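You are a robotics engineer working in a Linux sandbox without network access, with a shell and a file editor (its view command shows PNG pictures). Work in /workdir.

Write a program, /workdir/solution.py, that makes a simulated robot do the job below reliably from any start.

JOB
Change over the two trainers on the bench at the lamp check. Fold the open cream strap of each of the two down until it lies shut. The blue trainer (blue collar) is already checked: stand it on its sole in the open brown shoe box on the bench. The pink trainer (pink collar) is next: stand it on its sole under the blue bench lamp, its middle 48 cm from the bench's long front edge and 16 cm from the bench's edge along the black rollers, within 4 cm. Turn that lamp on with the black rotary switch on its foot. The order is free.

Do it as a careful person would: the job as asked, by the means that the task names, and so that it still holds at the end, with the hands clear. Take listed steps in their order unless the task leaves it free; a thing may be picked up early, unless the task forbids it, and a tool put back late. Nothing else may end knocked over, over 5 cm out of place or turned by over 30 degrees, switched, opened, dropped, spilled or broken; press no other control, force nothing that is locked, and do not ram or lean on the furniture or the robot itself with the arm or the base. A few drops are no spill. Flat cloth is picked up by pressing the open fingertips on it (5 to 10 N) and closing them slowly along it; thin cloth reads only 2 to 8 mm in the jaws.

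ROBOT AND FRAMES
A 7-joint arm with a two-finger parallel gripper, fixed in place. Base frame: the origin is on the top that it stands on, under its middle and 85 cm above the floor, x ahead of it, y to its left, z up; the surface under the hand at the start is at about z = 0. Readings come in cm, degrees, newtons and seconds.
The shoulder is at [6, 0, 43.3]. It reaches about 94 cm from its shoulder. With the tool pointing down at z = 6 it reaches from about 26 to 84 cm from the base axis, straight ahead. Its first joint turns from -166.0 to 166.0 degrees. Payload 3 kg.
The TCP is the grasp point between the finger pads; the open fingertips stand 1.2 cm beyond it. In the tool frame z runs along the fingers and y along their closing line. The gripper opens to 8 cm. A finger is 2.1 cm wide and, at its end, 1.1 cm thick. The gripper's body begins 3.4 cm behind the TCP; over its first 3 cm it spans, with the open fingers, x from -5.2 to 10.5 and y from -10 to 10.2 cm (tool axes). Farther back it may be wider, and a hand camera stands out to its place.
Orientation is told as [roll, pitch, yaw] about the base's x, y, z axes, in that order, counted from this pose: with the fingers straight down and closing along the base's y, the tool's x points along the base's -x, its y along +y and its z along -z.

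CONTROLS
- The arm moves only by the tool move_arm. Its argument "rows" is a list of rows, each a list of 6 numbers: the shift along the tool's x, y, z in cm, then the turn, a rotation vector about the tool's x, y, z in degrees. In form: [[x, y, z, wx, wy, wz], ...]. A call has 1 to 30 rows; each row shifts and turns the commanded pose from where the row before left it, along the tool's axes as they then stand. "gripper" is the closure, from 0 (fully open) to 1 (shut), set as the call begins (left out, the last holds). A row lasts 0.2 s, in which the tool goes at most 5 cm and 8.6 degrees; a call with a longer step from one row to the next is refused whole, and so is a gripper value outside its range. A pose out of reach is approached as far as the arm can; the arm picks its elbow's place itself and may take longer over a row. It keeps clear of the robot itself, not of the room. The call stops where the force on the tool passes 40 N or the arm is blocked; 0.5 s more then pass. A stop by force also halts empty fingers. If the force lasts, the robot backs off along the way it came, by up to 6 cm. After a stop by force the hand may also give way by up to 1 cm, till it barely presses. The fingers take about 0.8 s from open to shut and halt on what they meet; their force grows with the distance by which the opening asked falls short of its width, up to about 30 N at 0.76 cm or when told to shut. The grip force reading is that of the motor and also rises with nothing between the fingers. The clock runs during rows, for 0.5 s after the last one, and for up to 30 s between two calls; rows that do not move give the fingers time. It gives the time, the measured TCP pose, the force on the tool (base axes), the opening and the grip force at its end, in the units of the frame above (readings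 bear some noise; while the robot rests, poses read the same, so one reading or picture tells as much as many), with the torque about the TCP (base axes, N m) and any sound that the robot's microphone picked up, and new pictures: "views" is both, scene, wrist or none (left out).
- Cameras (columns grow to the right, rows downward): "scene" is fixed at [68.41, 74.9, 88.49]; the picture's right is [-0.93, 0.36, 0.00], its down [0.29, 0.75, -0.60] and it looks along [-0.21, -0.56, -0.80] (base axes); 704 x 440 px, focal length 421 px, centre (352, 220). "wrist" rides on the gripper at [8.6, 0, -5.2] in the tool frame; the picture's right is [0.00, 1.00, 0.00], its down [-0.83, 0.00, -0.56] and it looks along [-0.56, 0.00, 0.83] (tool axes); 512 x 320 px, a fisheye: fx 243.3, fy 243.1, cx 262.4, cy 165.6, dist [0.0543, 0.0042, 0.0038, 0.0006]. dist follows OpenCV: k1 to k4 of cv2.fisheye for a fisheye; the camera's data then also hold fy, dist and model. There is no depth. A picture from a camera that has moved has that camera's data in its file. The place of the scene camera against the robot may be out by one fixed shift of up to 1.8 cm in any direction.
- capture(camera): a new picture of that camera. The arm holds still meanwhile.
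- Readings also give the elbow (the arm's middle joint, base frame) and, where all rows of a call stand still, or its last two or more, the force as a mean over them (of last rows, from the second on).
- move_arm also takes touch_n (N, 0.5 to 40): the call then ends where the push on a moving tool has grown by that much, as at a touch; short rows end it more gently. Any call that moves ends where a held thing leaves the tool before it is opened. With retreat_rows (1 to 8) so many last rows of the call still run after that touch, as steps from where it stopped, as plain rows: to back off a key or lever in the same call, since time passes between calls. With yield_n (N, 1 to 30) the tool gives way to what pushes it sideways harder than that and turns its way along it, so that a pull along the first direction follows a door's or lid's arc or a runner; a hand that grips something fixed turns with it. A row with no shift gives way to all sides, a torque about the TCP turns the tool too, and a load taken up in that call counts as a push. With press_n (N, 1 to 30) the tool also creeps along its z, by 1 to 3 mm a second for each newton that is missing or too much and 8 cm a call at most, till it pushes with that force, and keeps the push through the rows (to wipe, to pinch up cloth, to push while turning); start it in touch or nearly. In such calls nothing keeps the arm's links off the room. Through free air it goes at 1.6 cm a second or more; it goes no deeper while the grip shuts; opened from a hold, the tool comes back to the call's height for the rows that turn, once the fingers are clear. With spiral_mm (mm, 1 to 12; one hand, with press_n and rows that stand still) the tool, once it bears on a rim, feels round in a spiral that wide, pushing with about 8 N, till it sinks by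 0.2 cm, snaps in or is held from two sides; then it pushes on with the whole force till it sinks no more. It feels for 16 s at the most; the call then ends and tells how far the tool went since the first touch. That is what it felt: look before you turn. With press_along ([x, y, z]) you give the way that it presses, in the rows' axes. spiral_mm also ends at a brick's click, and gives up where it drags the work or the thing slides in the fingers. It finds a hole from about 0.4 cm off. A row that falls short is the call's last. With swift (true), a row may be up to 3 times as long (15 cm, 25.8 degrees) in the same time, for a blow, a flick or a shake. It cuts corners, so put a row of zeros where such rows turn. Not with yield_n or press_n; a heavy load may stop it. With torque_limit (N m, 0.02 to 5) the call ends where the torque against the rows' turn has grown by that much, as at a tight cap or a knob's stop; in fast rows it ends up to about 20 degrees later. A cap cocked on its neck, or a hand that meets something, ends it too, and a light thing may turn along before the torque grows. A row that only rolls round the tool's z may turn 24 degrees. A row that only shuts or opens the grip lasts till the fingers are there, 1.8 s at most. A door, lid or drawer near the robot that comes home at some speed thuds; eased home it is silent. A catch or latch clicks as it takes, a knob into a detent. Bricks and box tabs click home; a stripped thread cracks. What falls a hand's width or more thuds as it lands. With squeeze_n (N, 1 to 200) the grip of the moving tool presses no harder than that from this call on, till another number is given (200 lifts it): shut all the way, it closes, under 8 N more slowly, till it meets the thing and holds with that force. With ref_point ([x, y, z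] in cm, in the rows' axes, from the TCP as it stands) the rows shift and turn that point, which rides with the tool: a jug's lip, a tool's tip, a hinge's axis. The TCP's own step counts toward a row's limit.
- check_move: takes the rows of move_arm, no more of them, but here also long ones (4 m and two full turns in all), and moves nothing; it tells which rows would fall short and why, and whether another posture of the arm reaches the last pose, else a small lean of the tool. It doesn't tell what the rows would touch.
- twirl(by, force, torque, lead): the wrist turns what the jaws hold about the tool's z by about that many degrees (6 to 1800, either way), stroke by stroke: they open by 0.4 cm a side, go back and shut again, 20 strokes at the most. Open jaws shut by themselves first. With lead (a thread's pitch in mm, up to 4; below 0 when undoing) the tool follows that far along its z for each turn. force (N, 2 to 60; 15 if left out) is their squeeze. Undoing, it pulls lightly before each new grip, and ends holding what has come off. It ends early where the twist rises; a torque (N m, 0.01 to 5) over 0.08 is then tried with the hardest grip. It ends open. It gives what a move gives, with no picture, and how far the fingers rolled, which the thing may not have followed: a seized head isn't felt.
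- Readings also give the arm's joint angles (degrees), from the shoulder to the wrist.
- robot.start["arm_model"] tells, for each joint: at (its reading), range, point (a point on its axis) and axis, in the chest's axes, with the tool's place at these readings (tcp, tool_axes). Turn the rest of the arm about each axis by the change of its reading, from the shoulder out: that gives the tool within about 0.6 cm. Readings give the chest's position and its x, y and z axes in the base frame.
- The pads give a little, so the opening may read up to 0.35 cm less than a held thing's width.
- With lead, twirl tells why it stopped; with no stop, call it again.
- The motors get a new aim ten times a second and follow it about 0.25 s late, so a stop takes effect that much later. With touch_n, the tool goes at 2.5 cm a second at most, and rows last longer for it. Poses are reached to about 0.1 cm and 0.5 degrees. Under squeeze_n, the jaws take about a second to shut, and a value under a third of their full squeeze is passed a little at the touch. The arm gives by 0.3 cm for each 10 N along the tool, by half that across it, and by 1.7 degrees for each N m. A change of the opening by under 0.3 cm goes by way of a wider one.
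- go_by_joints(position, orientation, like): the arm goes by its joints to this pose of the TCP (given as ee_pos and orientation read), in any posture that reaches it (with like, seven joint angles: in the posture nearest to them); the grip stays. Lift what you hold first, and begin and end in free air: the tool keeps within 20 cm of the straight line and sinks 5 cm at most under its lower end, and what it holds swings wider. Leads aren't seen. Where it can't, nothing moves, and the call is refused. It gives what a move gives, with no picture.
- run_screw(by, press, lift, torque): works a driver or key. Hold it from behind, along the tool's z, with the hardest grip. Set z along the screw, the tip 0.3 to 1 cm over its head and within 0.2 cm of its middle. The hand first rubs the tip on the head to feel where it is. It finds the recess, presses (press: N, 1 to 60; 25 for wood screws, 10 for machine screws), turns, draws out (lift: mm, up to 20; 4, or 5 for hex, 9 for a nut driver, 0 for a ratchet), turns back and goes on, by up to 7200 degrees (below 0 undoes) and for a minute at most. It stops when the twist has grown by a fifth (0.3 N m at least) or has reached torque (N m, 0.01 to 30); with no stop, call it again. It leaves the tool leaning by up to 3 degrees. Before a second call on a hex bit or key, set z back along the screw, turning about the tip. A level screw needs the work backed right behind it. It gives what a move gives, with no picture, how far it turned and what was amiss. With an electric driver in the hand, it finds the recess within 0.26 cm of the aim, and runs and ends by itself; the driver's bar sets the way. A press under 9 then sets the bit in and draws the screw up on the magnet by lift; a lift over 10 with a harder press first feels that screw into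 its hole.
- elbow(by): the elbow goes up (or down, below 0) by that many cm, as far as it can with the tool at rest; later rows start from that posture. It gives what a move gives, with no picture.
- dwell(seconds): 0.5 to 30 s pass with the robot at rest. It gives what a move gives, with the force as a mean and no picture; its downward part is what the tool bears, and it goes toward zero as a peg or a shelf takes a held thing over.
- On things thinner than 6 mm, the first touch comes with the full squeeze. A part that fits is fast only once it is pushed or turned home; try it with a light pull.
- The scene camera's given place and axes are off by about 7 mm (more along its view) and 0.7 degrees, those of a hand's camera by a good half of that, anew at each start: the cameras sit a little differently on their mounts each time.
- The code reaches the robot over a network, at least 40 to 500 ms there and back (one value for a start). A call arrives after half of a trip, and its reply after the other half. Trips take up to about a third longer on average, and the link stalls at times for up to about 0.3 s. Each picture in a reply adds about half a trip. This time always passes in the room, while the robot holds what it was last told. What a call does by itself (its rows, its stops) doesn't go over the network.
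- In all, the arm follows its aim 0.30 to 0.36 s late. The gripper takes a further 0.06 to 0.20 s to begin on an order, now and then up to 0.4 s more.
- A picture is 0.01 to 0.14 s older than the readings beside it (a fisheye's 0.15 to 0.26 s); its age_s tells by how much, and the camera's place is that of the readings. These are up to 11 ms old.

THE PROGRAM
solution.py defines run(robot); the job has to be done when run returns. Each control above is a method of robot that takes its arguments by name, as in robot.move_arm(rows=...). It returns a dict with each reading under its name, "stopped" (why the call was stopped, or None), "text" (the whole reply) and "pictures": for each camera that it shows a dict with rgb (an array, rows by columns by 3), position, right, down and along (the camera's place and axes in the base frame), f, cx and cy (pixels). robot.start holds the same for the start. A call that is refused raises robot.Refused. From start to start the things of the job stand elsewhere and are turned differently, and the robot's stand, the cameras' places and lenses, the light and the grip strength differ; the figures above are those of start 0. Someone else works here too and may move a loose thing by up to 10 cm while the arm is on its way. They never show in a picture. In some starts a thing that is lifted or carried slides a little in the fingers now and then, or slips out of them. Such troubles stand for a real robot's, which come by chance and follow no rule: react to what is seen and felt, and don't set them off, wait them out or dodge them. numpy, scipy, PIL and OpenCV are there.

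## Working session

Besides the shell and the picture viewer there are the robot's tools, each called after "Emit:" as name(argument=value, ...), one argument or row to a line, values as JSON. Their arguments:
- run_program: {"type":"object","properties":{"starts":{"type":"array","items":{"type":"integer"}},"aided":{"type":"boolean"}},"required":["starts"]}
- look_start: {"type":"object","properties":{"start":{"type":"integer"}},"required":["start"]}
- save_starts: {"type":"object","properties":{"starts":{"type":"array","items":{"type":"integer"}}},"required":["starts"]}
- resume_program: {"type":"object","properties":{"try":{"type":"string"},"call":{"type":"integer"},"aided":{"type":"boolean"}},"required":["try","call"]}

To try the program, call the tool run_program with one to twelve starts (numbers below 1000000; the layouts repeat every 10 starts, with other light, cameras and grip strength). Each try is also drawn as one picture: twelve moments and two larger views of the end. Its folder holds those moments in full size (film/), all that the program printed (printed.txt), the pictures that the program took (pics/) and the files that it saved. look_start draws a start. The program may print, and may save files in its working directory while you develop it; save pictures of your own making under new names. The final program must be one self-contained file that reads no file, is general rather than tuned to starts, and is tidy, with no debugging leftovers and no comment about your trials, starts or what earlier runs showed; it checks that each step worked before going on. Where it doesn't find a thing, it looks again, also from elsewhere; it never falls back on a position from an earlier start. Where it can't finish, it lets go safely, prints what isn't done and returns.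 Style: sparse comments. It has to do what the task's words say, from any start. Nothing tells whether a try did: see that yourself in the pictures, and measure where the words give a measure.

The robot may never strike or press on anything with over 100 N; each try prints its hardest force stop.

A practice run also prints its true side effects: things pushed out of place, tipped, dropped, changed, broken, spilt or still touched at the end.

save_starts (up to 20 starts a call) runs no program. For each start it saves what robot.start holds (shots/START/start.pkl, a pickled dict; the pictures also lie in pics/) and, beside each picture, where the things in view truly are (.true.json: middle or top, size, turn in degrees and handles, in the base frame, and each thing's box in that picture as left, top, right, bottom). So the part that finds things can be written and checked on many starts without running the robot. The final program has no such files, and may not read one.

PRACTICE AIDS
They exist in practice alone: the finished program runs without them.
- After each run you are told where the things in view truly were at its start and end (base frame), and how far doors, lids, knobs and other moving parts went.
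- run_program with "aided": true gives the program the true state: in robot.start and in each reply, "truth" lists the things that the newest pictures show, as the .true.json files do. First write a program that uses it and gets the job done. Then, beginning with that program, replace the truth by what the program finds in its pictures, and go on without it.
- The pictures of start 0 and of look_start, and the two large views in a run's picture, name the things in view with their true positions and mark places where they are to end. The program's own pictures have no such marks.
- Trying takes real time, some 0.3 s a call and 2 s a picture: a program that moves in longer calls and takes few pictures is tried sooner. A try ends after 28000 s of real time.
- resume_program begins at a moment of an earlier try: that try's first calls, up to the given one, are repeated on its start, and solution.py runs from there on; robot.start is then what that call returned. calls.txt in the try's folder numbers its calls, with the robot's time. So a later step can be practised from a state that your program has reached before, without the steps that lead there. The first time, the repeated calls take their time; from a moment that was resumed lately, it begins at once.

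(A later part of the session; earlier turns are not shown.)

```bash
cd /workdir; python - <<'EOF'
from PIL import Image
d='runs/031_start61/pics/'
names=['057_scene','058_wrist','064_scene','065_wrist','069_scene','070_wrist','080_scene','081_wrist','091_scene','092_wrist']
W=Image.new('RGB',(4*400,3*250))
for i,n in enumerate(names):
    W.paste(Image.open(d+n+'.png').convert('RGB').resize((400,250)),((i%4)*400,(i//4)*250))
W.save('/tmp/m.png')
EOF
cat src/c_arm.py
```

```text
# ---------------------------------------------------------------- planning

class Chain:
    """The arm's kinematics, for many postures at once."""

    def __init__(self, start):
        model = start["arm_model"]
        chest, axes = np.array(start["chest position"]), np.array(start["chest axes"])
        self.at = np.array(model["at"])
        self.low, self.high = (np.array(model["range"]) + [5, -5]).T
        self.points = np.array(model["point"]) @ axes + chest
        self.axes = np.array(model["axis"]) @ axes
        self.tcp = np.array(model["tcp"]) @ axes + chest
        self.tool = (np.array(model["tool_axes"]) @ axes).T

    def forward(self, q):
        R, t = np.tile(np.eye(3), (len(q), 1, 1)), np.zeros((len(q), 3))
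        points, axes = [], []
        for i in range(7):
            points.append(R @ self.points[i] + t)
            axes.append(R @ self.axes[i])
            R = R @ turn(self.axes[i], q[:, i] - self.at[i])
            t = points[-1] - R @ self.points[i]
        return R @ self.tcp + t, R @ self.tool, np.stack(points, 1), np.stack(axes, 1)

    def solve(self, targets, q, rounds):
        for _ in range(rounds):
            tcp, tool, points, axes = self.forward(q)
            twist = Rotation.from_matrix(targets[:, :3, :3] @ tool.transpose(0, 2, 1)).as_rotvec()
            error = np.hstack([(targets[:, :3, 3] - tcp) / 30, twist])
            J = np.concatenate([np.cross(axes, tcp[:, None] - points) / 30, axes], 2)
            step = (J @ np.linalg.solve(J.transpose(0, 2, 1) @ J + 1e-3 * np.eye(6), error[..., None]))[..., 0]
            step /= np.maximum(1, 2 * np.abs(step).max(1, keepdims=True))
            q = np.clip(q + np.degrees(step), self.low, self.high)
        return q, np.linalg.norm(error, axis=1) < 4e-3

    def seeds(self, targets, random):
        n = len(targets)
        wrist = targets[:, :3, 3] - 20 * targets[:, :3, 2] - self.points[0]
        bearing = np.degrees(np.arctan2(wrist[:, 1], wrist[:, 0]))
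        yaw = np.degrees(np.arctan2(-targets[:, 0, 1], targets[:, 1, 1]))
        swing = random.normal(0, 40, n)
        roll = np.where(random.random(n) < 0.35, random.uniform(-150, 150, n), random.normal(0, 25, n))
        last = wrap(bearing - yaw - roll + 45 + random.normal(0, 25, n)) - 45
        q = np.column_stack([bearing + swing, random.uniform(-35, 55, n), random.normal(-swing, 20),
                             np.full(n, 125), roll, np.full(n, 45), last])
        return np.clip(q, self.low, self.high)

    def balls(self, q, extra):
        """Centres and radii of balls that cover the arm, the hand and the extra balls that ride on the tool."""
        tcp, tool, points, axes = self.forward(q)
        shoulder, upper, elbow, wrist = (points[:, i] for i in (1, 2, 3, 5))
        hinge, forearm, side = axes[:, 3], axes[:, 4], axes[:, 5]
        last = points[:, 6] - wrist
        outward = unit(last - tool[..., 2] * (last * tool[..., 2]).sum(1, keepdims=True))
        riders = np.vstack([HAND_BALLS, extra])
        centres = [shoulder[:, None] + np.array([[0.3], [0.55], [0.8]]) * (upper - shoulder)[:, None],
                   elbow[:, None] + np.array([[-5], [5]]) * hinge[:, None],
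                   wrist[:, None] + FOREARM_BALLS[:, :2] @ np.stack([forearm, side], 1),
                   wrist[:, None] + WRIST_BALLS[:, :3] @ np.stack([outward, tool[..., 2], side], 1),
                   tcp[:, None] + riders[:, :3] @ tool.transpose(0, 2, 1)]
        radii = np.r_[[6.8] * 5, FOREARM_BALLS[:, 2], WRIST_BALLS[:, 3], riders[:, 3]]
        return np.hstack(centres), radii.astype(np.float32)

    def clearance(self, q, prisms, extra):
        """For each posture: the room from each prism, from the bench top and from the robot itself."""
        centres, radii = self.balls(q, extra)
        outer, outer_radii = centres[:, 11:], radii[11:]
        own = np.linalg.norm(outer[:, :, None] - centres[:, None, :2], axis=3).min(2) - outer_radii - 8
        return np.column_stack([gaps(centres, radii, np.vstack([prisms, STAND])), (centres[..., 2] - radii).min(1) + 1,
                                gaps(outer, outer_radii, TRUNK) - 1, own.min(1)])

    def strain(self, q):
        """A cost for postures near a joint's end, with a straight wrist or with the elbow far out."""
        near_end = np.maximum(0, 15 - np.minimum(q - self.low, self.high - q)).sum(1)
        return 0.12 * near_end + 0.08 * np.maximum(0, 15 - q[:, 5]) + 0.01 * np.abs(q[:, [2, 4]]).sum(1)


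# Strokes are equally long lists of tool poses. The arm and the extra balls need some room from the prisms.
Task = namedtuple("Task", "strokes costs prisms extra need")


class Planner:
    WEIGHTS = np.array([1, 1, 0.8, 0.8, 0.5, 0.5, 0.35])

    def __init__(self, chain):
        self.chain = chain
        self.random = np.random.default_rng(0)
        self.known = np.zeros((0, 7))
        self.margin = 2.2
        self.variety = 0

    def widen(self):
        self.margin = min(self.margin + 0.6, 4)
        self.known = np.zeros((0, 7))

    def postures(self, task, start, effort=1):
        """Postures from which the task's strokes run clear: for each the stroke's number, the posture and a cost."""
        strokes, prisms, extra, need = np.array(task.strokes), task.prisms, task.extra, task.need
        index = np.repeat(np.arange(len(strokes)), 14 * effort)
        if not len(index):
            return index, np.zeros((0, 7)), np.zeros(0)
        seeds = self.chain.seeds(strokes[index, 0], self.random)
        seeds[::14 * effort] = start
        first, good = self.chain.solve(strokes[index, 0], seeds, 25)
        q, room, strain = first, np.full(len(index), np.inf), np.zeros(len(index))
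        for k in range(strokes.shape[1]):
            index, first, q, room, strain = (a[good] for a in (index, first, q, room, strain))
            if not len(index):
                return index, first, strain
            before = q
            q, good = self.chain.solve(strokes[index, k], q, 5)
            room = np.minimum(room, self.chain.clearance(q, prisms, extra).min(1))
            strain = np.maximum(strain, self.chain.strain(q))
            good &= (room > need) & (np.abs(q - before).max(1) < 30)
        costs = task.costs + self.variety * self.random.random(len(strokes))
        cost = costs[index] + strain + (1.2 + self.variety) * np.maximum(0, need + 2.5 - room)
        return index[good], first[good], cost[good]

    def distance(self, a, b):
        return np.linalg.norm((a - b) * self.WEIGHTS, axis=-1)

    def varied(self, q, cost, number):
        """The cheapest postures that differ from each other."""
        chosen = []
        for k in np.argsort(cost):
            if len(chosen) < number and cost[k] < cost.min() + number and (self.distance(q[chosen], q[k]) > 20).all():
                chosen.append(k)
        return chosen

    def waypoints(self, world, ends, n):
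        """Postures near the ends of a route, between them and in the open space over the bench."""
        chain, random = self.chain, self.random
        own = ends[np.where(random.random(n) < 0.4, 0, random.integers(1, len(ends), n))]
        between = ends[0] + random.random((n, 1)) * (ends[random.integers(1, len(ends), n)] - ends[0])
        seeds = np.vstack([own, between, between])
        shaken = seeds + random.normal(0, 1, seeds.shape) * random.uniform(3, 22, (3 * n, 1))
        tcp, tool = chain.forward(seeds)[:2]
        near = pose(tcp + random.normal([0, 0, 0.6], 1, tcp.shape) * random.uniform(2, 12, (3 * n, 1)),
                    turn(Z, random.normal(0, 15, 3 * n)) @ tool)
        far = world.bench @ level(*random.uniform([-34, -52, 0, 2], [14, -8, 360, 22], (n, 4)).T)
        if world.held:
            T = near @ world.in_hand
            heights = np.where(random.random(3 * n) < 0.5, np.maximum(T[:, 2, 3], 2), random.uniform(2, 6, 3 * n))
            near, far = (P @ inverse(world.in_hand) for P in (level(*T[:, :2, 3].T, heading(T), heights), far))
        else:
            lean = turn(X, random.normal(0, 18, n)) @ turn(Y, random.normal(0, 18, n))
            far = far @ pose(np.tile(16 * Z, (n, 1)), lean @ FINGERS_DOWN)
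        solved, found = chain.solve(np.vstack([near, far]), np.vstack([seeds, chain.seeds(far, random)]), 20)
        return np.vstack([solved[found], np.clip(shaken[:2 * n], chain.low, chain.high)])

    def carriage(self, world, q):
        """How near the front edge, how high and how tilted the hand's load is."""
        T = inverse(world.bench) @ pose(*self.chain.forward(q)[:2]) @ (world.in_hand if world.held else np.eye(4))
        return np.column_stack([T[:, 1:3, 3], tilt(T)])

    def route(self, world, start, goals, costs, effort):
        """The goal that is best to go to, and the corners of a clear way there in joint space; or None."""
        ends, prisms, extra = np.vstack([start, goals]), world.obstacles(), world.riders()
        end_room = self.chain.clearance(ends, prisms, extra)
        limits = np.vstack([self.carriage(world, ends), [-14, 0, 0] if world.held else [0, 52, 180]]).max(0)
        limits += [3, 4 * effort, 8 + 4 * effort]

        def spare(q):
            leaving = (end_room - 0.25 + 0.04 * self.distance(q[:, None], ends)[..., None]).min(1)
            room = (self.chain.clearance(q, prisms, extra) - np.minimum(self.margin, leaving)).min(1)
            return np.where((self.carriage(world, q) < limits).all(1), room, -1)

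        def line_clear(a, b):
            return spare(np.linspace(a, b, int(self.distance(a, b) / 1.5) + 3)[1:-1]).min() > 0

        if self.distance(start, goals[0]) < 45 and line_clear(start, goals[0]):
            return 0, [goals[0]]
        nodes = self.waypoints(world, ends, 110 * effort)
        known = self.known[spare(self.known) > 0] if len(self.known) else self.known
        nodes = np.vstack([ends, known, nodes[spare(nodes) > 0]])
        lengths = cdist(nodes * self.WEIGHTS, nodes * self.WEIGHTS)
        ranks = lengths.argsort(1).argsort(1)
        linked = (ranks < 7) | (self.random.random(ranks.shape) * ranks < 2.5)
        linked[:len(ends)] |= ranks[:len(ends)] < 80
        linked[:len(ends), :len(ends) + len(known)] = True
        linked[:len(ends) + len(known)] |= np.eye(len(ends) + len(known), len(nodes), 1, bool)
        i, j = np.nonzero(np.triu(linked | linked.T, 1))
        room = np.full(len(i), np.inf)
        for share in (0.5, 0.2, 0.8):
            k = np.flatnonzero(room > 0)
            room[k] = np.minimum(room[k], spare(nodes[i[k]] + share * (nodes[j[k]] - nodes[i[k]])))
        weights = np.zeros_like(lengths)
        weights[i, j] = (room > 0) * (lengths[i, j] + 15) * (1 + 0.25 * np.clip(3 - room, 0, 3))
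        if world.held:
            weights[i, j] *= 1 + self.carriage(world, (nodes[i] + nodes[j]) / 2)[:, 1] / 8
        checked = set()
        for _ in range(150):
            total, before = dijkstra(csr_matrix(weights), directed=False, indices=0, return_predecessors=True)
            way = [1 + np.argmin(costs + 0.015 * total[1:len(ends)])]
            if np.isinf(total[way[0]]):
                break
            while way[0]:
                way.insert(0, before[way[0]])
            for a, b in set(zip(way, way[1:])) - checked:
                if line_clear(nodes[a], nodes[b]):
                    checked.add((a, b))
                else:
                    weights[a, b] = weights[b, a] = 0
            if checked.issuperset(zip(way, way[1:])):
                self.known = np.vstack([self.known[-30:], nodes[way]])
                return way[-1] - 1, list(nodes[way[1:]])
        return None

    def way(self, world, start, task, efforts=(1, 2, 4)):
        """The number of the task's best stroke and the corners of a way to its start; or None."""
        for effort in efforts:
            index, q, cost = self.postures(task, start, effort)
            if len(index):
                cost += 50 * (self.chain.clearance(q, world.obstacles(), world.riders()).min(1) < 0.3)
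                best = self.varied(q, cost + 0.015 * self.distance(q, start), 5 * effort)
                found = self.route(world, start, q[best], cost[best], effort)
                if found:
                    return index[best[found[0]]], found[1]
            elif effort > 1:
                break
        return None


# ---------------------------------------------------------------- the arm

class Arm:
    def __init__(self, robot):
        self.robot = robot
        self.chain = Chain(robot.start)
        self.sounds = ""
        self.read(robot.start)

    def read(self, reply):
        self.reply = reply
        self.q = np.array(reply["joint angles"], float)
        self.opening, self.force = reply["grip_width"], np.linalg.norm(reply["ft_force"])
        rotation = Rotation.from_euler("xyz", reply["orientation"], degrees=True).as_matrix()
        self.pose = pose(reply["ee_pos"], rotation @ FINGERS_DOWN)
        self.sounds += " " + str(reply.get("heard") or "")
        return reply["stopped"]

    def follow(self, poses, step=2.0, **options):
        """Moves the tool along straight lines; tells why it stopped early, if it did."""
        rows, at = [], self.pose
        for target in poses:
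            twist = Rotation.from_matrix(at[:3, :3].T @ target[:3, :3]).as_rotvec()
            shift = target[:3, 3] - at[:3, 3]
            n = int(max(np.linalg.norm(shift) / step, np.degrees(np.linalg.norm(twist)) / 4)) + 1
            for k in range(n):
                axes = at[:3, :3] @ Rotation.from_rotvec(twist * k / n).as_matrix()
                rows.append(np.r_[axes.T @ shift / n, np.degrees(twist) / n].tolist())
            at = target
        for i in range(0, len(rows), 30):
            stopped = self.read(self.robot.move_arm(rows=rows[i:i + 30], **options))
            if stopped:
                return stopped
        return None

    def push(self, poses, step, limit):
        """Goes from pose to pose till something clicks or resists; tells whether it met no resistance."""
        self.sounds = ""
        for place in poses:
            self.follow([place], step, touch_n=10)
            if self.force > limit or "click" in self.sounds:
                break
        return self.force <= limit

    def shift(self, by, **options):
        return self.follow([shifted(self.pose, by)], **options)

    def swing(self, q):
        tcp, tool = self.chain.forward(q[None])[:2]
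        angles = Rotation.from_matrix(tool[0] @ FINGERS_DOWN).as_euler("xyz", degrees=True)
        return self.read(self.robot.go_by_joints(position=tcp[0].tolist(), orientation=angles.tolist(), like=q.tolist()))

    def grip(self, opening):
        self.read(self.robot.move_arm(rows=[[0] * 6], gripper=1 - opening / 8))
```

View /tmp/m.png

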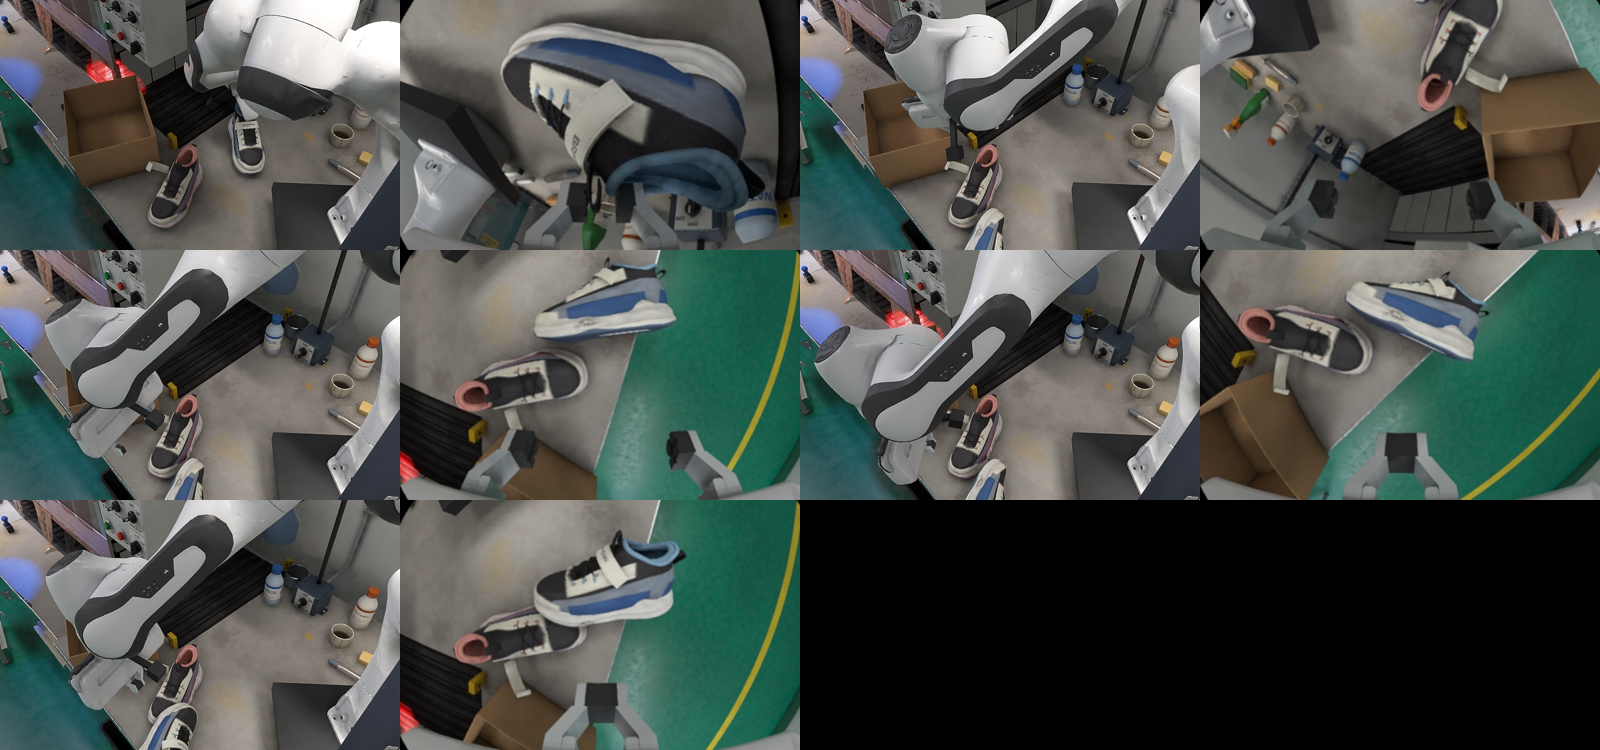

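```bash
cd /workdir; cat dev/spy.py; cat dev/lg dev/brief; cat src/b_shapes.py
```

```text
import pickle, time, builtins
def log(*a): builtins.print(*a,file=open('log.txt','a'))
def print(*a): builtins.print(*a); log('!!',*a)
np.set_printoptions(precision=1,suppress=True,linewidth=200)
class Spy:
    def __init__(s,robot):
        s.r=robot; s.start=robot.start; s.Refused=robot.Refused; s.truth=robot.start.get('truth'); s.n=0; s.rec=[]; s.last=robot.start
    def __getattr__(s,name):
        def call(**k):
            try: o=getattr(s.r,name)(**k)
            except s.Refused as e:
                log('   REFUSED',name,e); raise
            s.n+=1; s.truth=o.get('truth',s.truth)
            if 'ee_pos' in o: s.last=o
            w=JOB.world
            for c,p in o.get('pictures',{}).items(): s.rec.append(dict(n=s.n,cam=c,pic=p,truth=s.truth,ee=s.last['ee_pos'],ori=s.last['orientation'],w=s.last['grip_width'],q=s.last['joint angles'],
                 state=dict(poses=dict(w.poses),held=w.held,in_hand=w.in_hand,bench=w.bench,errors=dict(w.errors),shut=set(w.shut),lost=set(w.lost),sides=Counter(w.sides),fallen=set(w.fallen))))
            if name!='capture': log(f"   {s.n} {o.get('t')} {name[:4]} n{len(k.get('rows',[]))} {moved(inverse(w.bench),o['ee_pos']) if w.bench is not None else o['ee_pos']} F{o.get('ft_force')} w{o.get('grip_width')} {o.get('heard','')} {(o['stopped'] or '')[:90]}")
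            return o
        return call
def traced(cls,name):
    f=getattr(cls,name)
    def g(self,*a):
        log(name.upper(),*[x for x in a if isinstance(x,str)]); t=time.process_time(); r=f(self,*a)
        if name=='reach_for': log('  grasp',r and (r[0].pose[:3,3],r[0].pose[:3,2],r[0].widths),'cpu%.0f'%(time.process_time()-t))
        return r
    setattr(cls,name,g)
for n in('survey','find','fold','switch_on','check_lamp','reach_for','pick','set_down','inspect','stand_up'): traced(Job,n)
_update=World.update
def update(w,pictures):
    seen=_update(w,pictures); line='  look'
    for n in COLOURS:
        if n not in w.poses: continue
        T=w.arm.pose@w.in_hand if n==w.held else w.poses[n]@resting(w.sides[n]); b=inverse(w.bench)@T
        line+=f" | {n} {'HELD' if n==w.held else seen.get(n,'-')} {b[:3,3]} {heading(b):.0f} t{tilt(b):.0f}"
        if n in seen: line+=' s%.2f'%likeness([pictures[seen[n]]],w.look_of(n,w.sides[n]),[w.poses[n]])[0]
        C=[t for t in SPY.truth or [] if t['name']==('box' if n=='box' else 'left trainer')]
        if C:
            m=moved(T,[0,0,.4 if n=='box' else 6.6]); t=min(C,key=lambda t:np.linalg.norm(m-t.get('centre',t.get('top')))); e=np.linalg.norm(m-t.get('centre',t.get('top')))
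            line+=f" E{e:.1f}/{wrap(2*(heading(T)-t['yaw']))/2:.0f}/t{t.get('tilt',0)}"
    log(line); return seen
World.update=update
_run=run
_init=Job.__init__
def init(j,r):
    global JOB
    _init(j,r); JOB=j
Job.__init__=init
def run(robot):
    global SPY
    SPY=Spy(robot)
    try: _run(SPY)
    finally:
        log('cpu',time.process_time()); pickle.dump(SPY.rec,open('rec.pkl','wb'))
#!/bin/bash
cat /workdir/runs/$1*/log.txt | sed 's/stopped in row/s/; s/the force on the tool changed by as much as was asked[^|]*/touch /' | cut -c1-${2:-170}
#!/bin/bash
# short log: no plain swings, looks reduced to blue/pink
/workdir/dev/lg $1 400 | grep -v "go_b n0 .* w[0-9.]* *$" | sed -E 's/ \| box (scene|-).*//; s/ \| (blue|pink) (scene|-)[^|]*//g; s/array//g; s/ +/ /g; s/ -?0\. ?\]/]/g' | cut -c1-${2:-190}
# ---------------------------------------------------------------- shapes of the things

# Bench frame: the origin is the corner of the front edge and the edge along the rollers,
# x points across the rollers and y out over the front edge.
PINK_GOAL = np.array([-16.0, -48.0, 0.0])
LAMP_FOOT = np.array([-15.5, -72.0, 0.0])
BENCH = [
    block((-200, 200), (-120, -86), (0, 200)),      # wall
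    block((29, 200), (-86, -25), (0, 120)),         # dryer
    block((7.7, 31), (-43, -26.7), (26.5, 56)),     # control cabinet
    block((9, 21), (-27, -23.3), (31.5, 45)),       # its knobs
    block((0, 30), (-86, -28), (0, 0.6)),           # rollers
    block((0.4, 3.8), (-29.3, -27.5), (0, 5.3)),    # roller stop
    column(-5, -68, 3.1, (0, 15.3)),                # water bottle
    column(-5, -78, 4.5, (0, 9)),                   # tin
    column(-32.5, -69, 3.6, (0, 5.2)),              # cup
    block((-62, -29), (-86, -73), (0, 22)),         # bottles
    block((-62, -35), (-73, -57), (0, 3)),          # small tools
]
# Lamp frame: the origin is on the bench under the switch plate.
LAMP = [
    block((-4.7, 4.7), (-10, 0), (0, 8.7)),
    column(0, -6.3, 1.1, (0, 47)),
    block((-1.1, 1.1), (-6, 22), (45, 47.3)),
    column(0, 21.7, 4.4, (39.8, 48)),
]
KNOB = np.array([0.0, 0.0, 4.3])

BOX_HALF = np.array([14.0, 11.75, 7.5])
BOX_HEIGHT, BOX_FLOOR = 15.0, 0.4
BOX = [block((s * 13.7, s * 15), (-12.7, 12.7), (0, BOX_HEIGHT)) for s in (-1, 1)] + \
      [block((-15, 15), (s * 11.45, s * 12.7), (0, BOX_HEIGHT)) for s in (-1, 1)]

# Trainer frame: the origin is under its middle, x points to the toe.
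TRAINER = [block((-11.8, 11.8), (-4.9, 4.9), (0, 6), 3.5),
           block((-11.5, 5), (-3.9, 3.9), (0, 8.5), 2.5),
           block((-11.8, 1), (-3.4, 3.4), (0, 11.2), 2.2),
           block((-3.8, -1), (-1.5, 1.5), (0, 13.3), 1.0)]
TRAINER_CORE = [block((-10.9, -2.1), (-2.2, 2.2), (0, 12.5), 1.5), block((-10.9, 10.9), (-3.9, 3.9), (0, 6.9), 0.5)]
OPEN_STRAP = [block((-3, 1.5), (-8, -3), (6, 10), 1.0), block((-1.5, 3.2), (-8.7, -4.9), (9, 13.4), 1.0)]
TRAINER_BALLS = np.array([[-8.1, 0, 3.6, 3.6], [-4, 0, 4.2, 4.2], [0, 0, 4.4, 4.4], [4, -1.2, 3.6, 3.6],
                          [4, 1.2, 3.6, 3.6], [8.5, 0, 3.3, 3.3], [-8.5, 0, 9, 3.2], [-2, 0, 9, 3.5]])
STRAP_BALLS = np.array([[-0.8, -6, 9, 2.5], [1.3, -6.8, 11.5, 2.1]])
WORKING_ROOM = np.array([[0, -11, 14, 4], [0, -10, 38, 8], [-2, 0, 38, 10], [-5, 0, 19, 10]])
LOOP = pose([-1.9, 0, 12.8], turn(Y, -15))
HINGE = np.array([-2.1, -3.44, 7.6])
HINGE_AXIS = np.array([0.777, 0.0, -0.63])
STRAP_UP = np.cross(HINGE_AXIS, Y)
STRAP_RADIUS, STRAP_OPEN = 3.6, 110

STAND = [block((-22, 16.5), (-14, 24.5), (0, 10.5)), column(-17, 18, 4.5, (0, 200))]
TRUNK = [column(6, 0, 8, (0, 50)), block((-10, 14), (-10, 10), (0, 24), 6)]
TOO_NEAR = column(0, 0, 30, (0, 15))
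HAND_BALLS = np.vstack([
    grid((-1, 1), np.linspace(-9, 9, 9), (-4.6, -6.7, -8.8), [1.2]),
    grid([-4], (-1, 1), (-4.6, -6.6, -8.6), [1.5]),
    [[8.9, 0, -5.9, 2.4], [6, 0, -7.5, 2], [3.5, 0, -9, 2], [0, -5.6, -12.5, 3], [0, 7, -11.5, 1.8],
     [0, 0, -13.5, 4.7], [0, 0, -17, 4.7], [0, 0, -21, 4.9], [0, 0, -24.7, 4.7]]])
# Along the forearm from the wrist, along the wrist's axis, radius.
FOREARM_BALLS = np.array([[-33, 0, 6.3], [-27, 0, 6], [-21.5, 0, 6], [-16, 0, 5.9], [-10, 0.5, 5.7], [-19, 4.5, 5.2],
                          [-14, 7, 4.5], [-7, 8.4, 5], [0, 8.1, 6.3], [0, 2.5, 5.6]])
# From the wrist toward the last joint, along the tool, along the wrist's axis, radius.
WRIST_BALLS = np.array([[0, 0, -3.4, 3], [0, -3, -3.6, 2.5], [-2.8, -1, -3.6, 2.5], [-2, 2.3, -3.6, 2.5], [2, 2, -3, 2.8],
                        [3.2, -1, -3, 2.8], [3.7, -4, -2.8, 2.8], [3.7, -4, 1.5, 2.8], [7.3, -6.2, -1.7, 2.5],
                        [7.3, -6.2, 1.7, 2.5], [10.4, -6.2, -1.6, 2.5], [10.4, -6.2, 1.6, 2.5]])


def resting(side, share=1.0):
    """A trainer that is rolled over the edge of its sole by that share of the way to lying; side 0 is standing."""
    rotation = turn(Y, -3.4 * share * abs(side)) @ turn(X, 96 * share * side)
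    return pose(0.3 * abs(side) * Z + rotation @ (4.5 * side * Y), rotation)


def finger_balls(opening):
    return np.array([[0, side * (opening / 2 + out), z, 1.0] for side in (-1, 1)
                     for out, z in ((0.2, 0.2), (0.6, -1.3), (1.6, -2.8))])


def riding_balls(T, balls):
    return np.column_stack([moved(T, balls[:, :3]), balls[:, 3]])
```

View /workdir/runs/031_start64/film.png

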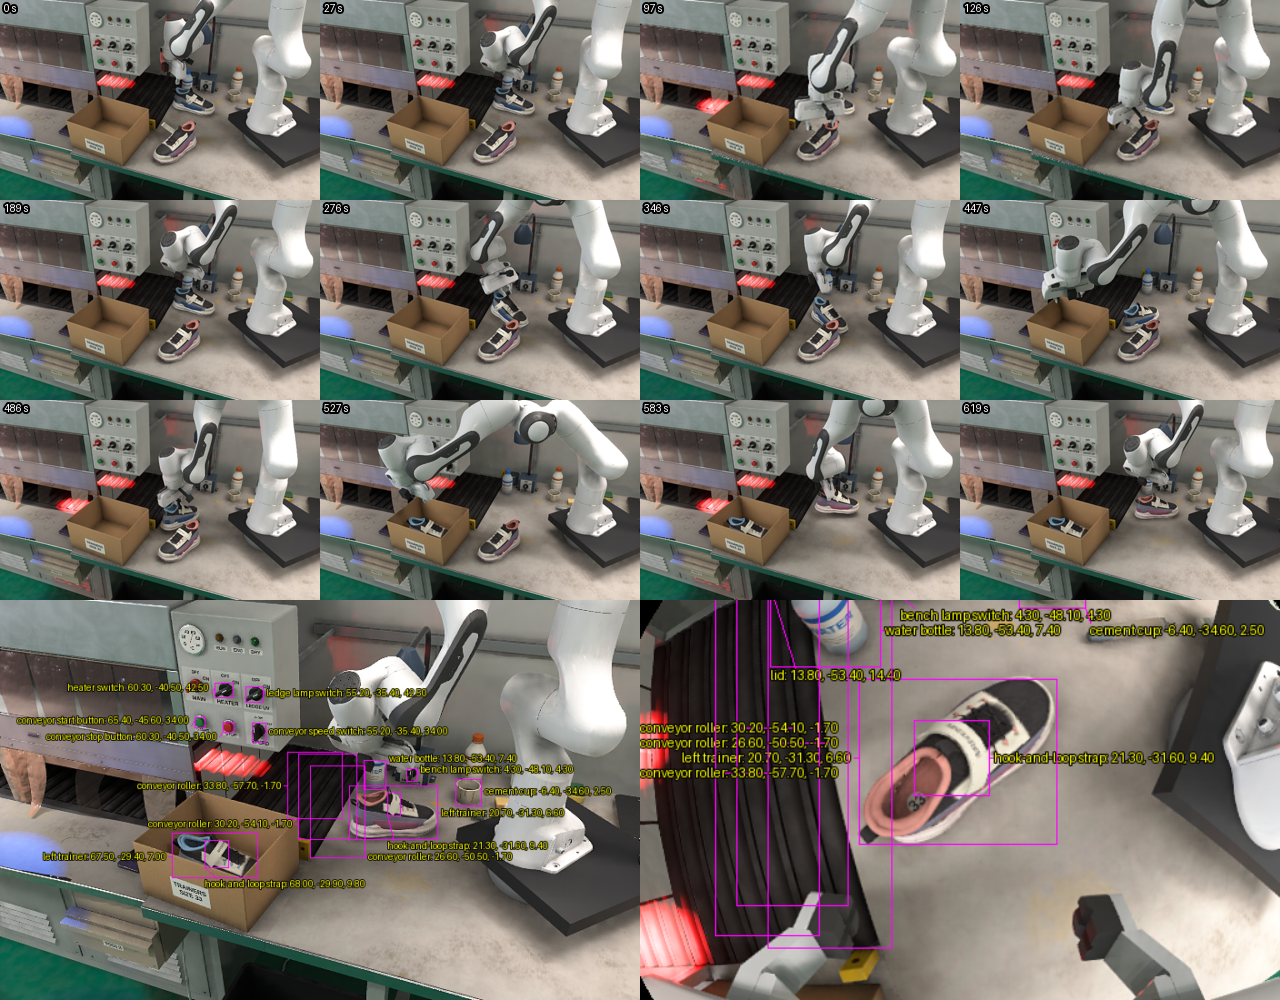

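```bash
cd /workdir; cp solution.py /workdir/dev/final_v1.py; dev/build dev/spy.py; cat src/d_see.py; cat src/a_geometry.py
```

```text
# ---------------------------------------------------------------- seeing

def colour_maps(rgb):
    logs = np.log(cv2.GaussianBlur(rgb.astype(np.float32), (0, 0), 0.6) + 8)
    light = logs.mean(2)
    red, yellow = logs[..., 0] - logs[..., 1], logs[..., 1] - logs[..., 2]
    grey = (np.hypot(red, yellow) < 0.3) & (light > 4.2) & (logs.max(2) < 5.5)
    if grey.mean() > 0.02:
        red, yellow = red - np.median(red[grey]), yellow - np.median(yellow[grey])

    def over(value, low, high):
        return np.clip((value - low) / (high - low), 0, 1)

    return np.stack([1.3 * light, -1.3 * light,
                     over(yellow, 0.12, 0.3) * over(red, 0.03, 0.12)
                     * over(red - yellow, 0.15, 0.0) * over(yellow - red, 0.8, 0.55),
                     over(-red, 0.08, 0.4),
                     over(yellow, 0.5, 1.0),
                     over(-red - yellow, 0.15, 0.45) * over(-yellow, 0, 0.08),
                     over(red, 0.12, 0.33) * over(red - yellow, 0.03, 0.18) * over(red, 1.1, 0.8),
                     over(-yellow, 0.12, 0.22) * over(red, -0.1, -0.04) * over(light, 3.6, 4.0)])


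def facing(spots, eye):
    """How much each spot counts as seen from the eye, which is given in the spots' frame."""
    ways = unit(eye - spots["place"])
    front, back = (np.einsum("...ni,ni->...n", ways, spots[key]) for key in ("normal", "behind"))
    return np.clip(5 * front - 0.4, 0, 1) * (back <= 0)


class Picture:
    def __init__(self, data, error=np.zeros(6)):
        self.data = data
        self.given = pose(data["position"], np.column_stack([data["right"], data["down"], data["along"]]))
        self.camera = self.given @ nudge(error)
        self.maps = colour_maps(data["rgb"])
        self.free = np.zeros(self.maps.shape[1:], np.uint8)
        self.free[1:-1, 1:-1] = 1

    def pixels(self, points):
        """Where points, given in the camera's frame, appear."""
        x, y, z = np.moveaxis(points, -1, 0)
        data = self.data
        if "dist" in data:
            r = np.hypot(x, y) + 1e-6
            angle = np.arctan2(r, z)
            scale = angle * np.polyval(np.float32([*data["dist"][::-1], 1]), angle * angle) / r
        else:
            scale = 1 / np.maximum(z, 0.1)
        return np.stack([data["f"] * scale * x + data["cx"], data.get("fy", data["f"]) * scale * y + data["cy"]], -1)

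    def cover(self, balls):
        """Leaves out the parts of the picture that these balls hide."""
        for centre, radius in zip(moved(inverse(self.camera), balls[:, :3]), balls[:, 3]):
            distance = np.linalg.norm(centre)
            if centre[2] > 0 and distance > 2 * radius:
                middle = np.clip(self.pixels(centre), -5000, 5000)
                cv2.circle(self.free, middle.astype(int).tolist(), int(self.data["f"] * radius / distance), 0, -1)

    def cells(self, uv):
        height, width = self.free.shape
        return np.clip(uv[..., 1] + 0.5, 0, height - 1).astype(np.int32) * width + \
            np.clip(uv[..., 0] + 0.5, 0, width - 1).astype(np.int32)

    def contrast(self, spots, poses, width):
        """For each pose of a thing and each spot: how well the border shows there, and how much the spot counts."""
        T = (inverse(self.camera) @ np.asarray(poses)).astype(np.float32)
        offset = spots["side"] * np.minimum(spots["width"], width)[:, None]
        rotation, place = T[:, :3, :3].transpose(0, 2, 1), T[:, None, :3, 3]
        inner, outer = (self.cells(self.pixels((spots["place"] + way * offset) @ rotation + place)) for way in (1, -1))
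        first = spots["colour"] * self.free.size
        step = self.maps.take(first + inner) - self.maps.take(first + outer)
        weight = facing(spots, -place @ T[:, :3, :3]) * self.free.take(inner) * self.free.take(outer)
        return np.clip(step, -0.5, 1), weight

    def match(self, spots, poses, width):
        """For each pose: the contrast of the spots in view, summed, and their number."""
        parts = [self.contrast(spots, poses[i:i + 2000], width) for i in range(0, len(poses), 2000)]
        return np.hstack([[(step * weight).sum(1), weight.sum(1)] for step, weight in parts])

    def shows(self, colour, points):
        """Whether that colour lies at or near each point."""
        near = cv2.dilate(self.maps[colour], np.ones((15, 15), np.uint8))
        return (near * self.free).take(self.cells(self.pixels(moved(inverse(self.camera), points)))) > 0.5

    def borders(self, spots, T, reach):
        """Seeks each spot's border within reach: the pixel where it is, the way across it and its weight."""
        T = inverse(self.camera) @ T
        points = moved(T, spots["place"])
        uv = self.pixels(points)
        side = self.pixels(moved(T, spots["place"] + 0.1 * spots["side"])) - uv
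        along = self.pixels(moved(T, spots["place"] + 0.1 * np.cross(spots["side"], spots["normal"]))) - uv
        across = unit(along[:, ::-1] * [1, -1] + 1e-9)
        across *= np.sign((across * side).sum(1, keepdims=True))
        distance = np.linalg.norm(points, axis=1)
        steps = np.linspace(-1, 1, 21) * np.maximum(3.0, reach * self.data["f"] / distance)[:, None]
        line = uv[:, None] + steps[..., None] * across[:, None]
        values = map_coordinates(self.maps, [np.repeat(spots["colour"], 21), *line.reshape(-1, 2).T[::-1]], order=1)
        rise = np.maximum(0, np.diff(values.reshape(-1, 21))) * np.hanning(22)[1:-1]
        middle = (rise ** 3 * (steps[:, 1:] + steps[:, :-1]) / 2).sum(1) / ((rise ** 3).sum(1) + 1e-9)
        weight = facing(spots, inverse(T)[:3, 3]) * self.free.take(self.cells(line[:, 4:-4])).min(1)
        sharp = np.lib.stride_tricks.sliding_window_view(rise, 5, 1).sum(2).max(1)
        return uv + middle[:, None] * across, across, weight * np.clip(sharp / 0.4, 0, 1) ** 2


def fit(views, doubt, reaches):
    """Finds the numbers x that put borders where the pictures show them.

    Each view is a picture, spots and a function of x that gives their thing's pose; doubt is how large x may be.
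    """
    doubt = np.asarray(doubt, float)
    x = np.zeros(len(doubt))
    for reach in reaches:
        found = [picture.borders(spots, where(x), reach) for picture, spots, where in views]

        def misses(x):
            return np.concatenate([
                ((picture.pixels(moved(inverse(picture.camera) @ where(x), spots["place"])) - uv) * across).sum(1)
                for (picture, spots, where), (uv, across, _) in zip(views, found)])

        weight = np.concatenate([w for _, _, w in found])
        miss = misses(x)
        J = np.column_stack([(misses(x + 0.01 * d) - miss) / 0.01 for d in np.diag(doubt)])
        step, noise = np.zeros(len(x)), 0.5 + 1.5 * reach
        for _ in range(5):
            w = weight / (1 + ((miss + J @ step) / noise) ** 2) / (2 * noise) ** 2
            step = -np.linalg.solve(J.T @ (w[:, None] * J) + np.eye(len(x)), J.T @ (w * miss) + x / doubt)
        x = x + step * doubt
    return x


def likeness(pictures, spots, poses, width=0.5, wary=0.12):
    """Near 1 where a thing at that pose explains the pictures, near 0 where it does not or is out of view."""
    total, count = sum(picture.match(spots, poses, width) for picture in pictures)
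    return total / (count + wary * len(spots))


def peaks(poses, scores, number, reach):
    scores = scores.copy()
    for _ in range(min(number, len(poses))):
        best = poses[scores.argmax()]
        scores[apart(poses, best, reach) < 0.6 * reach] = -1
        yield best


def settle(picture, spots, guess, doubt, pivot=np.eye(4)):
    """The likeness and pose of the best fit near a guess; it shifts and turns at the pivot."""
    def where(x):
        return guess @ pivot @ nudge(x) @ inverse(pivot)

    T = where(fit([(picture, spots, where)], doubt, (1.6, 1.0, 0.6, 0.4)))
    return likeness([picture], spots, [T])[0], T


def search(picture, spots, poses, doubt):
    if not len(poses):
        return 0.0, None
    guesses = peaks(poses, likeness([picture], spots[::2], poses, 1.3), 4, 6)
    return max((settle(picture, spots, guess, doubt) for guess in guesses), key=lambda found: found[0])


"""Changes over two trainers at the lamp check. Lengths are in cm, angles in degrees."""
from collections import Counter, namedtuple
from copy import copy
from functools import partial

import cv2
import numpy as np
from scipy.interpolate import CubicSpline
from scipy.ndimage import map_coordinates
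from scipy.sparse import csr_matrix
from scipy.sparse.csgraph import dijkstra
from scipy.spatial.distance import cdist
from scipy.spatial.transform import Rotation

X, Y, Z = np.eye(3)
FINGERS_DOWN = np.diag([-1.0, 1.0, -1.0])


class Trouble(Exception):
    """A step did not work."""


class NoWay(Trouble):
    """The arm has no room for a step."""


# ---------------------------------------------------------------- geometry

def unit(v):
    return v / np.linalg.norm(v, axis=-1, keepdims=True)


def wrap(angle):
    return (angle + 180) % 360 - 180


def turn(axis, degrees):
    k = np.cross(np.eye(3), unit(np.asarray(axis, float)))
    t = np.radians(np.asarray(degrees, float))[..., None, None]
    return np.eye(3) + np.sin(t) * k + (1 - np.cos(t)) * (k @ k)


def pose(place, rotation=np.eye(3)):
    T = np.tile(np.eye(4), np.shape(place)[:-1] + (1, 1))
    T[..., :3, :3], T[..., :3, 3] = rotation, place
    return T


def level(x, y, yaw, z=0.0):
    return pose(np.stack(np.broadcast_arrays(x, y, z, yaw)[:3], -1), turn(Z, yaw))


def nudge(x):
    """The pose of a small shift and turn, given as six numbers."""
    return pose(x[:3], Rotation.from_rotvec(np.radians(x[3:6])).as_matrix())


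def shifted(T, by):
    return pose(T[:3, 3] + by, T[:3, :3])


def moved(T, points):
    return np.asarray(points, float) @ T[:3, :3].T + T[:3, 3]


def inverse(T):
    return np.linalg.inv(T)


def heading(T):
    return np.degrees(np.arctan2(T[..., 1, 0], T[..., 0, 0]))


def footing(T):
    return level(*T[:2, 3], heading(T))


def tilt(T):
    return np.degrees(np.arccos(np.clip(T[..., 2, 2], -1, 1)))


def apart(A, B, reach=8.0):
    """How far a thing of that half length has moved between two poses."""
    angle = np.arccos(np.clip(((A[..., :3, :3] * B[:3, :3]).sum((-1, -2)) - 1) / 2, -1, 1))
    return np.linalg.norm(A[..., :3, 3] - B[:3, 3], axis=-1) + reach * angle


def hand(yaw, lean=0.0, roll=0.0):
    """Tool axes: fingers down, camera toward yaw, the wrist leaning away from the camera."""
    return turn(Z, yaw + 180) @ turn(Y, lean) @ turn(X, roll) @ FINGERS_DOWN


def grid(*ranges):
    return np.stack(np.meshgrid(*ranges, indexing="ij"), -1).reshape(-1, len(ranges)).astype(float)


def block(x, y, z, rounding=0.0):
    """An upright prism from its spans: middle x, y, heading, half sizes, rounding, bottom, top."""
    return [np.mean(x), np.mean(y), 0, np.ptp(x) / 2 - rounding, np.ptp(y) / 2 - rounding, rounding, *z]


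def column(x, y, radius, z):
    return [x, y, 0, 0, 0, radius, *z]


def placed(T, prisms):
    prisms = np.array(prisms, float)
    prisms[:, :2] = moved(T, prisms[:, :3] * [1, 1, 0])[:, :2]
    prisms[:, 2] += heading(T)
    return prisms


def gaps(centres, radii, prisms):
    """The least distance from each set of balls to each prism."""
    least = []
    x, y, z = np.moveaxis(centres.astype(np.float32), -1, 0).copy()
    for cx, cy, yaw, hx, hy, rounding, low, high in np.asarray(prisms).tolist():
        c, s = float(np.cos(np.radians(yaw))), float(np.sin(np.radians(yaw)))
        u = np.abs(c * (x - cx) + s * (y - cy)) - hx
        v = np.abs(c * (y - cy) - s * (x - cx)) - hy
        side = np.sqrt(np.maximum(u, 0) ** 2 + np.maximum(v, 0) ** 2) + np.minimum(np.maximum(u, v), 0) - rounding
        over = np.maximum(low - z, z - high)
        d = np.sqrt(np.maximum(side, 0) ** 2 + np.maximum(over, 0) ** 2) + np.minimum(np.maximum(side, over), 0)
        least.append((d - radii).min(-1))
    return np.stack(least, -1)


def room_for(balls, poses, prisms):
    """The least distance from the prisms of balls that ride on each pose."""
    centres = balls[:, :3] @ np.swapaxes(poses[..., :3, :3], -1, -2) + poses[..., None, :3, 3]
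    return gaps(centres, balls[:, 3], prisms).min(-1)
```

Emit:
run_program(
  starts=[61,64],
  aided=true,
)

```text
start 61: the program ran to its end; ended at 399 s after 182 calls; force stops 1, the hardest at 40 N; side effects: none; picture: runs/032_start61/film.png
truly, at the start (base frame, cm): hook-and-loop strap middle [33.0, 34.5, 9.6], turned to 110.1 degrees (shut 0.0, open 120.0); left trainer middle [33.4, 27.6, 6.6], turned -172.0 degrees; box top [33.7, 69.4, 0.5], turned 22.0 degrees; hook-and-loop strap middle [18.5, 53.5, 9.6], turned to 110.1 degrees (shut 0.0, open 120.0); left trainer middle [15.5, 47.2, 6.6], turned 159.0 degrees; bench UV spot top [36.8, 22.6, 0.0], turned -135.0 degrees; bench lamp switch middle [51.6, 7.8, 4.3], turned to 0.0 degrees (shut 0.0, open 60.0); conveyor speed switch middle [38.9, 58.8, 34.0], turned to 0.0 degrees (shut 0.0, open 60.0); ledge lamp switch middle [38.9, 58.8, 42.5], turned to 60.0 degrees (shut 0.0, open 60.0); conveyor stop button middle [44.0, 63.9, 34.0], slid to -0.0 (shut 0.0, open 0.4); heater switch middle [44.0, 63.9, 42.5], turned to 60.0 degrees (shut 0.0, open 60.0); shoe box middle [33.7, 69.4, 7.6], turned 22.0 degrees; conveyor start button middle [49.1, 69.0, 34.0], slid to -0.0 (shut 0.0, open 0.4); main switch middle [49.1, 69.0, 42.5], turned to 60.0 degrees (shut 0.0, open 60.0)
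truly, at the end (base frame, cm): hook-and-loop strap middle [33.7, 70.5, 9.9], turned to -0.0 degrees (shut 0.0, open 120.0); left trainer middle [33.0, 70.4, 7.1], turned -169.0 degrees; hook-and-loop strap middle [34.8, 24.7, 9.4], turned to -0.0 degrees (shut 0.0, open 120.0); left trainer middle [34.9, 24.0, 6.6], turned -75.0 degrees; bench lamp switch middle [51.6, 7.8, 4.3], turned to 60.0 degrees (shut 0.0, open 60.0); conveyor speed switch middle [38.9, 58.8, 34.0], turned to 0.0 degrees (shut 0.0, open 60.0); ledge lamp switch middle [38.9, 58.8, 42.5], turned to 60.0 degrees (shut 0.0, open 60.0); lid middle [56.9, 17.3, 14.4], turned -135.0 degrees; conveyor stop button middle [44.0, 63.9, 34.0], slid to -0.0 (shut 0.0, open 0.4); conveyor roller middle [54.1, 30.2, -1.7], turned to 0.0 degrees (shut 0.0, open 360.0); water bottle middle [56.9, 17.3, 7.4], turned -135.0 degrees; heater switch middle [44.0, 63.9, 42.5], turned to 60.0 degrees (shut 0.0, open 60.0); conveyor roller middle [57.7, 33.8, -1.7], turned to 0.0 degrees (shut 0.0, open 360.0); conveyor roller middle [61.2, 37.3, -1.7], turned to 0.0 degrees (shut 0.0, open 360.0); shoe box middle [33.7, 69.4, 7.6], turned 22.0 degrees; conveyor start button middle [49.1, 69.0, 34.0], slid to -0.0 (shut 0.0, open 0.4)
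truly, parts that move: hook-and-loop strap turns from 0 (shut) to 120 (open) degrees: 110.1 at the start, 110.1 to 110.1 on the way, 110.1 at the end; hook-and-loop strap turns from 0 (shut) to 120 (open) degrees: 110.1 at the start, 110.1 to 110.1 on the way, 110.1 at the end; bench lamp switch turns from 0 (shut) to 60 (open) degrees: 0 at the start, 0 to 60 on the way, 60 at the end; conveyor speed switch turns from 0 (shut) to 60 (open) degrees: 0 at the start, 0 to 0 on the way, 0 at the end; ledge lamp switch turns from 0 (shut) to 60 (open) degrees: 60 at the start, 60 to 60 on the way, 60 at the end; conveyor stop button slides from 0 (shut) to 4 (open) mm: -0 at the start, -0 to -0 on the way, -0 at the end; heater switch turns from 0 (shut) to 60 (open) degrees: 60 at the start, 60 to 60 on the way, 60 at the end; conveyor start button slides from 0 (shut) to 4 (open) mm: -0 at the start, -0 to -0 on the way, -0 at the end

start 64: the program ran to its end; ended at 508 s after 198 calls; force stops 0; side effects: none; picture: runs/032_start64/film.png
truly, at the start (base frame, cm): hook-and-loop strap middle [24.9, -31.8, 9.6], turned to 110.1 degrees (shut 0.0, open 120.0); left trainer middle [19.6, -36.3, 6.6], turned 135.0 degrees; hook-and-loop strap middle [45.3, -17.7, 9.6], turned to 110.1 degrees (shut 0.0, open 120.0); left trainer middle [43.9, -10.9, 6.6], turned 17.0 degrees; bench UV spot top [19.1, -33.2, 0.0], turned 135.0 degrees; bench lamp switch middle [4.3, -48.1, 4.3], turned to 0.0 degrees (shut 0.0, open 60.0); conveyor speed switch middle [55.2, -35.4, 34.0], turned to 0.0 degrees (shut 0.0, open 60.0); lid middle [13.8, -53.4, 14.4], turned 135.0 degrees; ledge lamp switch middle [55.2, -35.4, 42.5], turned to 60.0 degrees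 (shut 0.0, open 60.0); conveyor stop button middle [60.3, -40.5, 34.0], slid to -0.0 (shut 0.0, open 0.4); conveyor roller middle [26.6, -50.5, -1.7], turned to 0.0 degrees (shut 0.0, open 360.0); conveyor roller middle [30.2, -54.1, -1.7], turned to 0.0 degrees (shut 0.0, open 360.0); water bottle middle [13.8, -53.4, 7.4], turned 135.0 degrees; heater switch middle [60.3, -40.5, 42.5], turned to 60.0 degrees (shut 0.0, open 60.0); conveyor roller middle [33.8, -57.7, -1.7], turned to 0.0 degrees (shut 0.0, open 360.0); conveyor start button middle [65.4, -45.6, 34.0], slid to -0.0 (shut 0.0, open 0.4)
truly, at the end (base frame, cm): hook-and-loop strap middle [67.5, -31.0, 9.8], turned to -0.0 degrees (shut 0.0, open 120.0); left trainer middle [67.0, -30.4, 7.0], turned 140.0 degrees; hook-and-loop strap middle [20.7, -31.6, 9.4], turned to -0.0 degrees (shut 0.0, open 120.0); left trainer middle [20.0, -31.5, 6.6], turned -180.0 degrees; bench lamp switch middle [4.3, -48.1, 4.3], turned to 60.0 degrees (shut 0.0, open 60.0); conveyor speed switch middle [55.2, -35.4, 34.0], turned to 0.0 degrees (shut 0.0, open 60.0); lid middle [13.8, -53.4, 14.4], turned 135.0 degrees; ledge lamp switch middle [55.2, -35.4, 42.5], turned to 60.0 degrees (shut 0.0, open 60.0); conveyor stop button middle [60.3, -40.5, 34.0], slid to -0.0 (shut 0.0, open 0.4); conveyor roller middle [26.6, -50.5, -1.7], turned to 0.0 degrees (shut 0.0, open 360.0); water bottle middle [13.8, -53.4, 7.4], turned 135.0 degrees; heater switch middle [60.3, -40.5, 42.5], turned to 60.0 degrees (shut 0.0, open 60.0); conveyor roller middle [30.2, -54.1, -1.7], turned to 0.0 degrees (shut 0.0, open 360.0); conveyor roller middle [33.8, -57.7, -1.7], turned to 0.0 degrees (shut 0.0, open 360.0); conveyor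 start button middle [65.4, -45.6, 34.0], slid to -0.0 (shut 0.0, open 0.4); cement cup middle [-6.4, -34.6, 2.5], turned 135.0 degrees
truly, parts that move: hook-and-loop strap turns from 0 (shut) to 120 (open) degrees: 110.1 at the start, 110.1 to 110.1 on the way, 110.1 at the end; hook-and-loop strap turns from 0 (shut) to 120 (open) degrees: 110.1 at the start, 110.1 to 110.1 on the way, 110.1 at the end; bench lamp switch turns from 0 (shut) to 60 (open) degrees: 0 at the start, 0 to 60 on the way, 60 at the end; conveyor speed switch turns from 0 (shut) to 60 (open) degrees: 0 at the start, 0 to 0 on the way, 0 at the end; ledge lamp switch turns from 0 (shut) to 60 (open) degrees: 60 at the start, 60 to 60 on the way, 60 at the end; conveyor stop button slides from 0 (shut) to 4 (open) mm: -0 at the start, -0 to -0 on the way, -0 at the end; conveyor roller turns from 0 (shut) to 360 (open) degrees: 0 at the start, 0 to 0 on the way, 0 at the end; conveyor roller turns from 0 (shut) to 360 (open) degrees: 0 at the start, 0 to 0 on the way, 0 at the end
the blue trainer slipped out of the fingers
the pink trainer slipped out of the fingers
```

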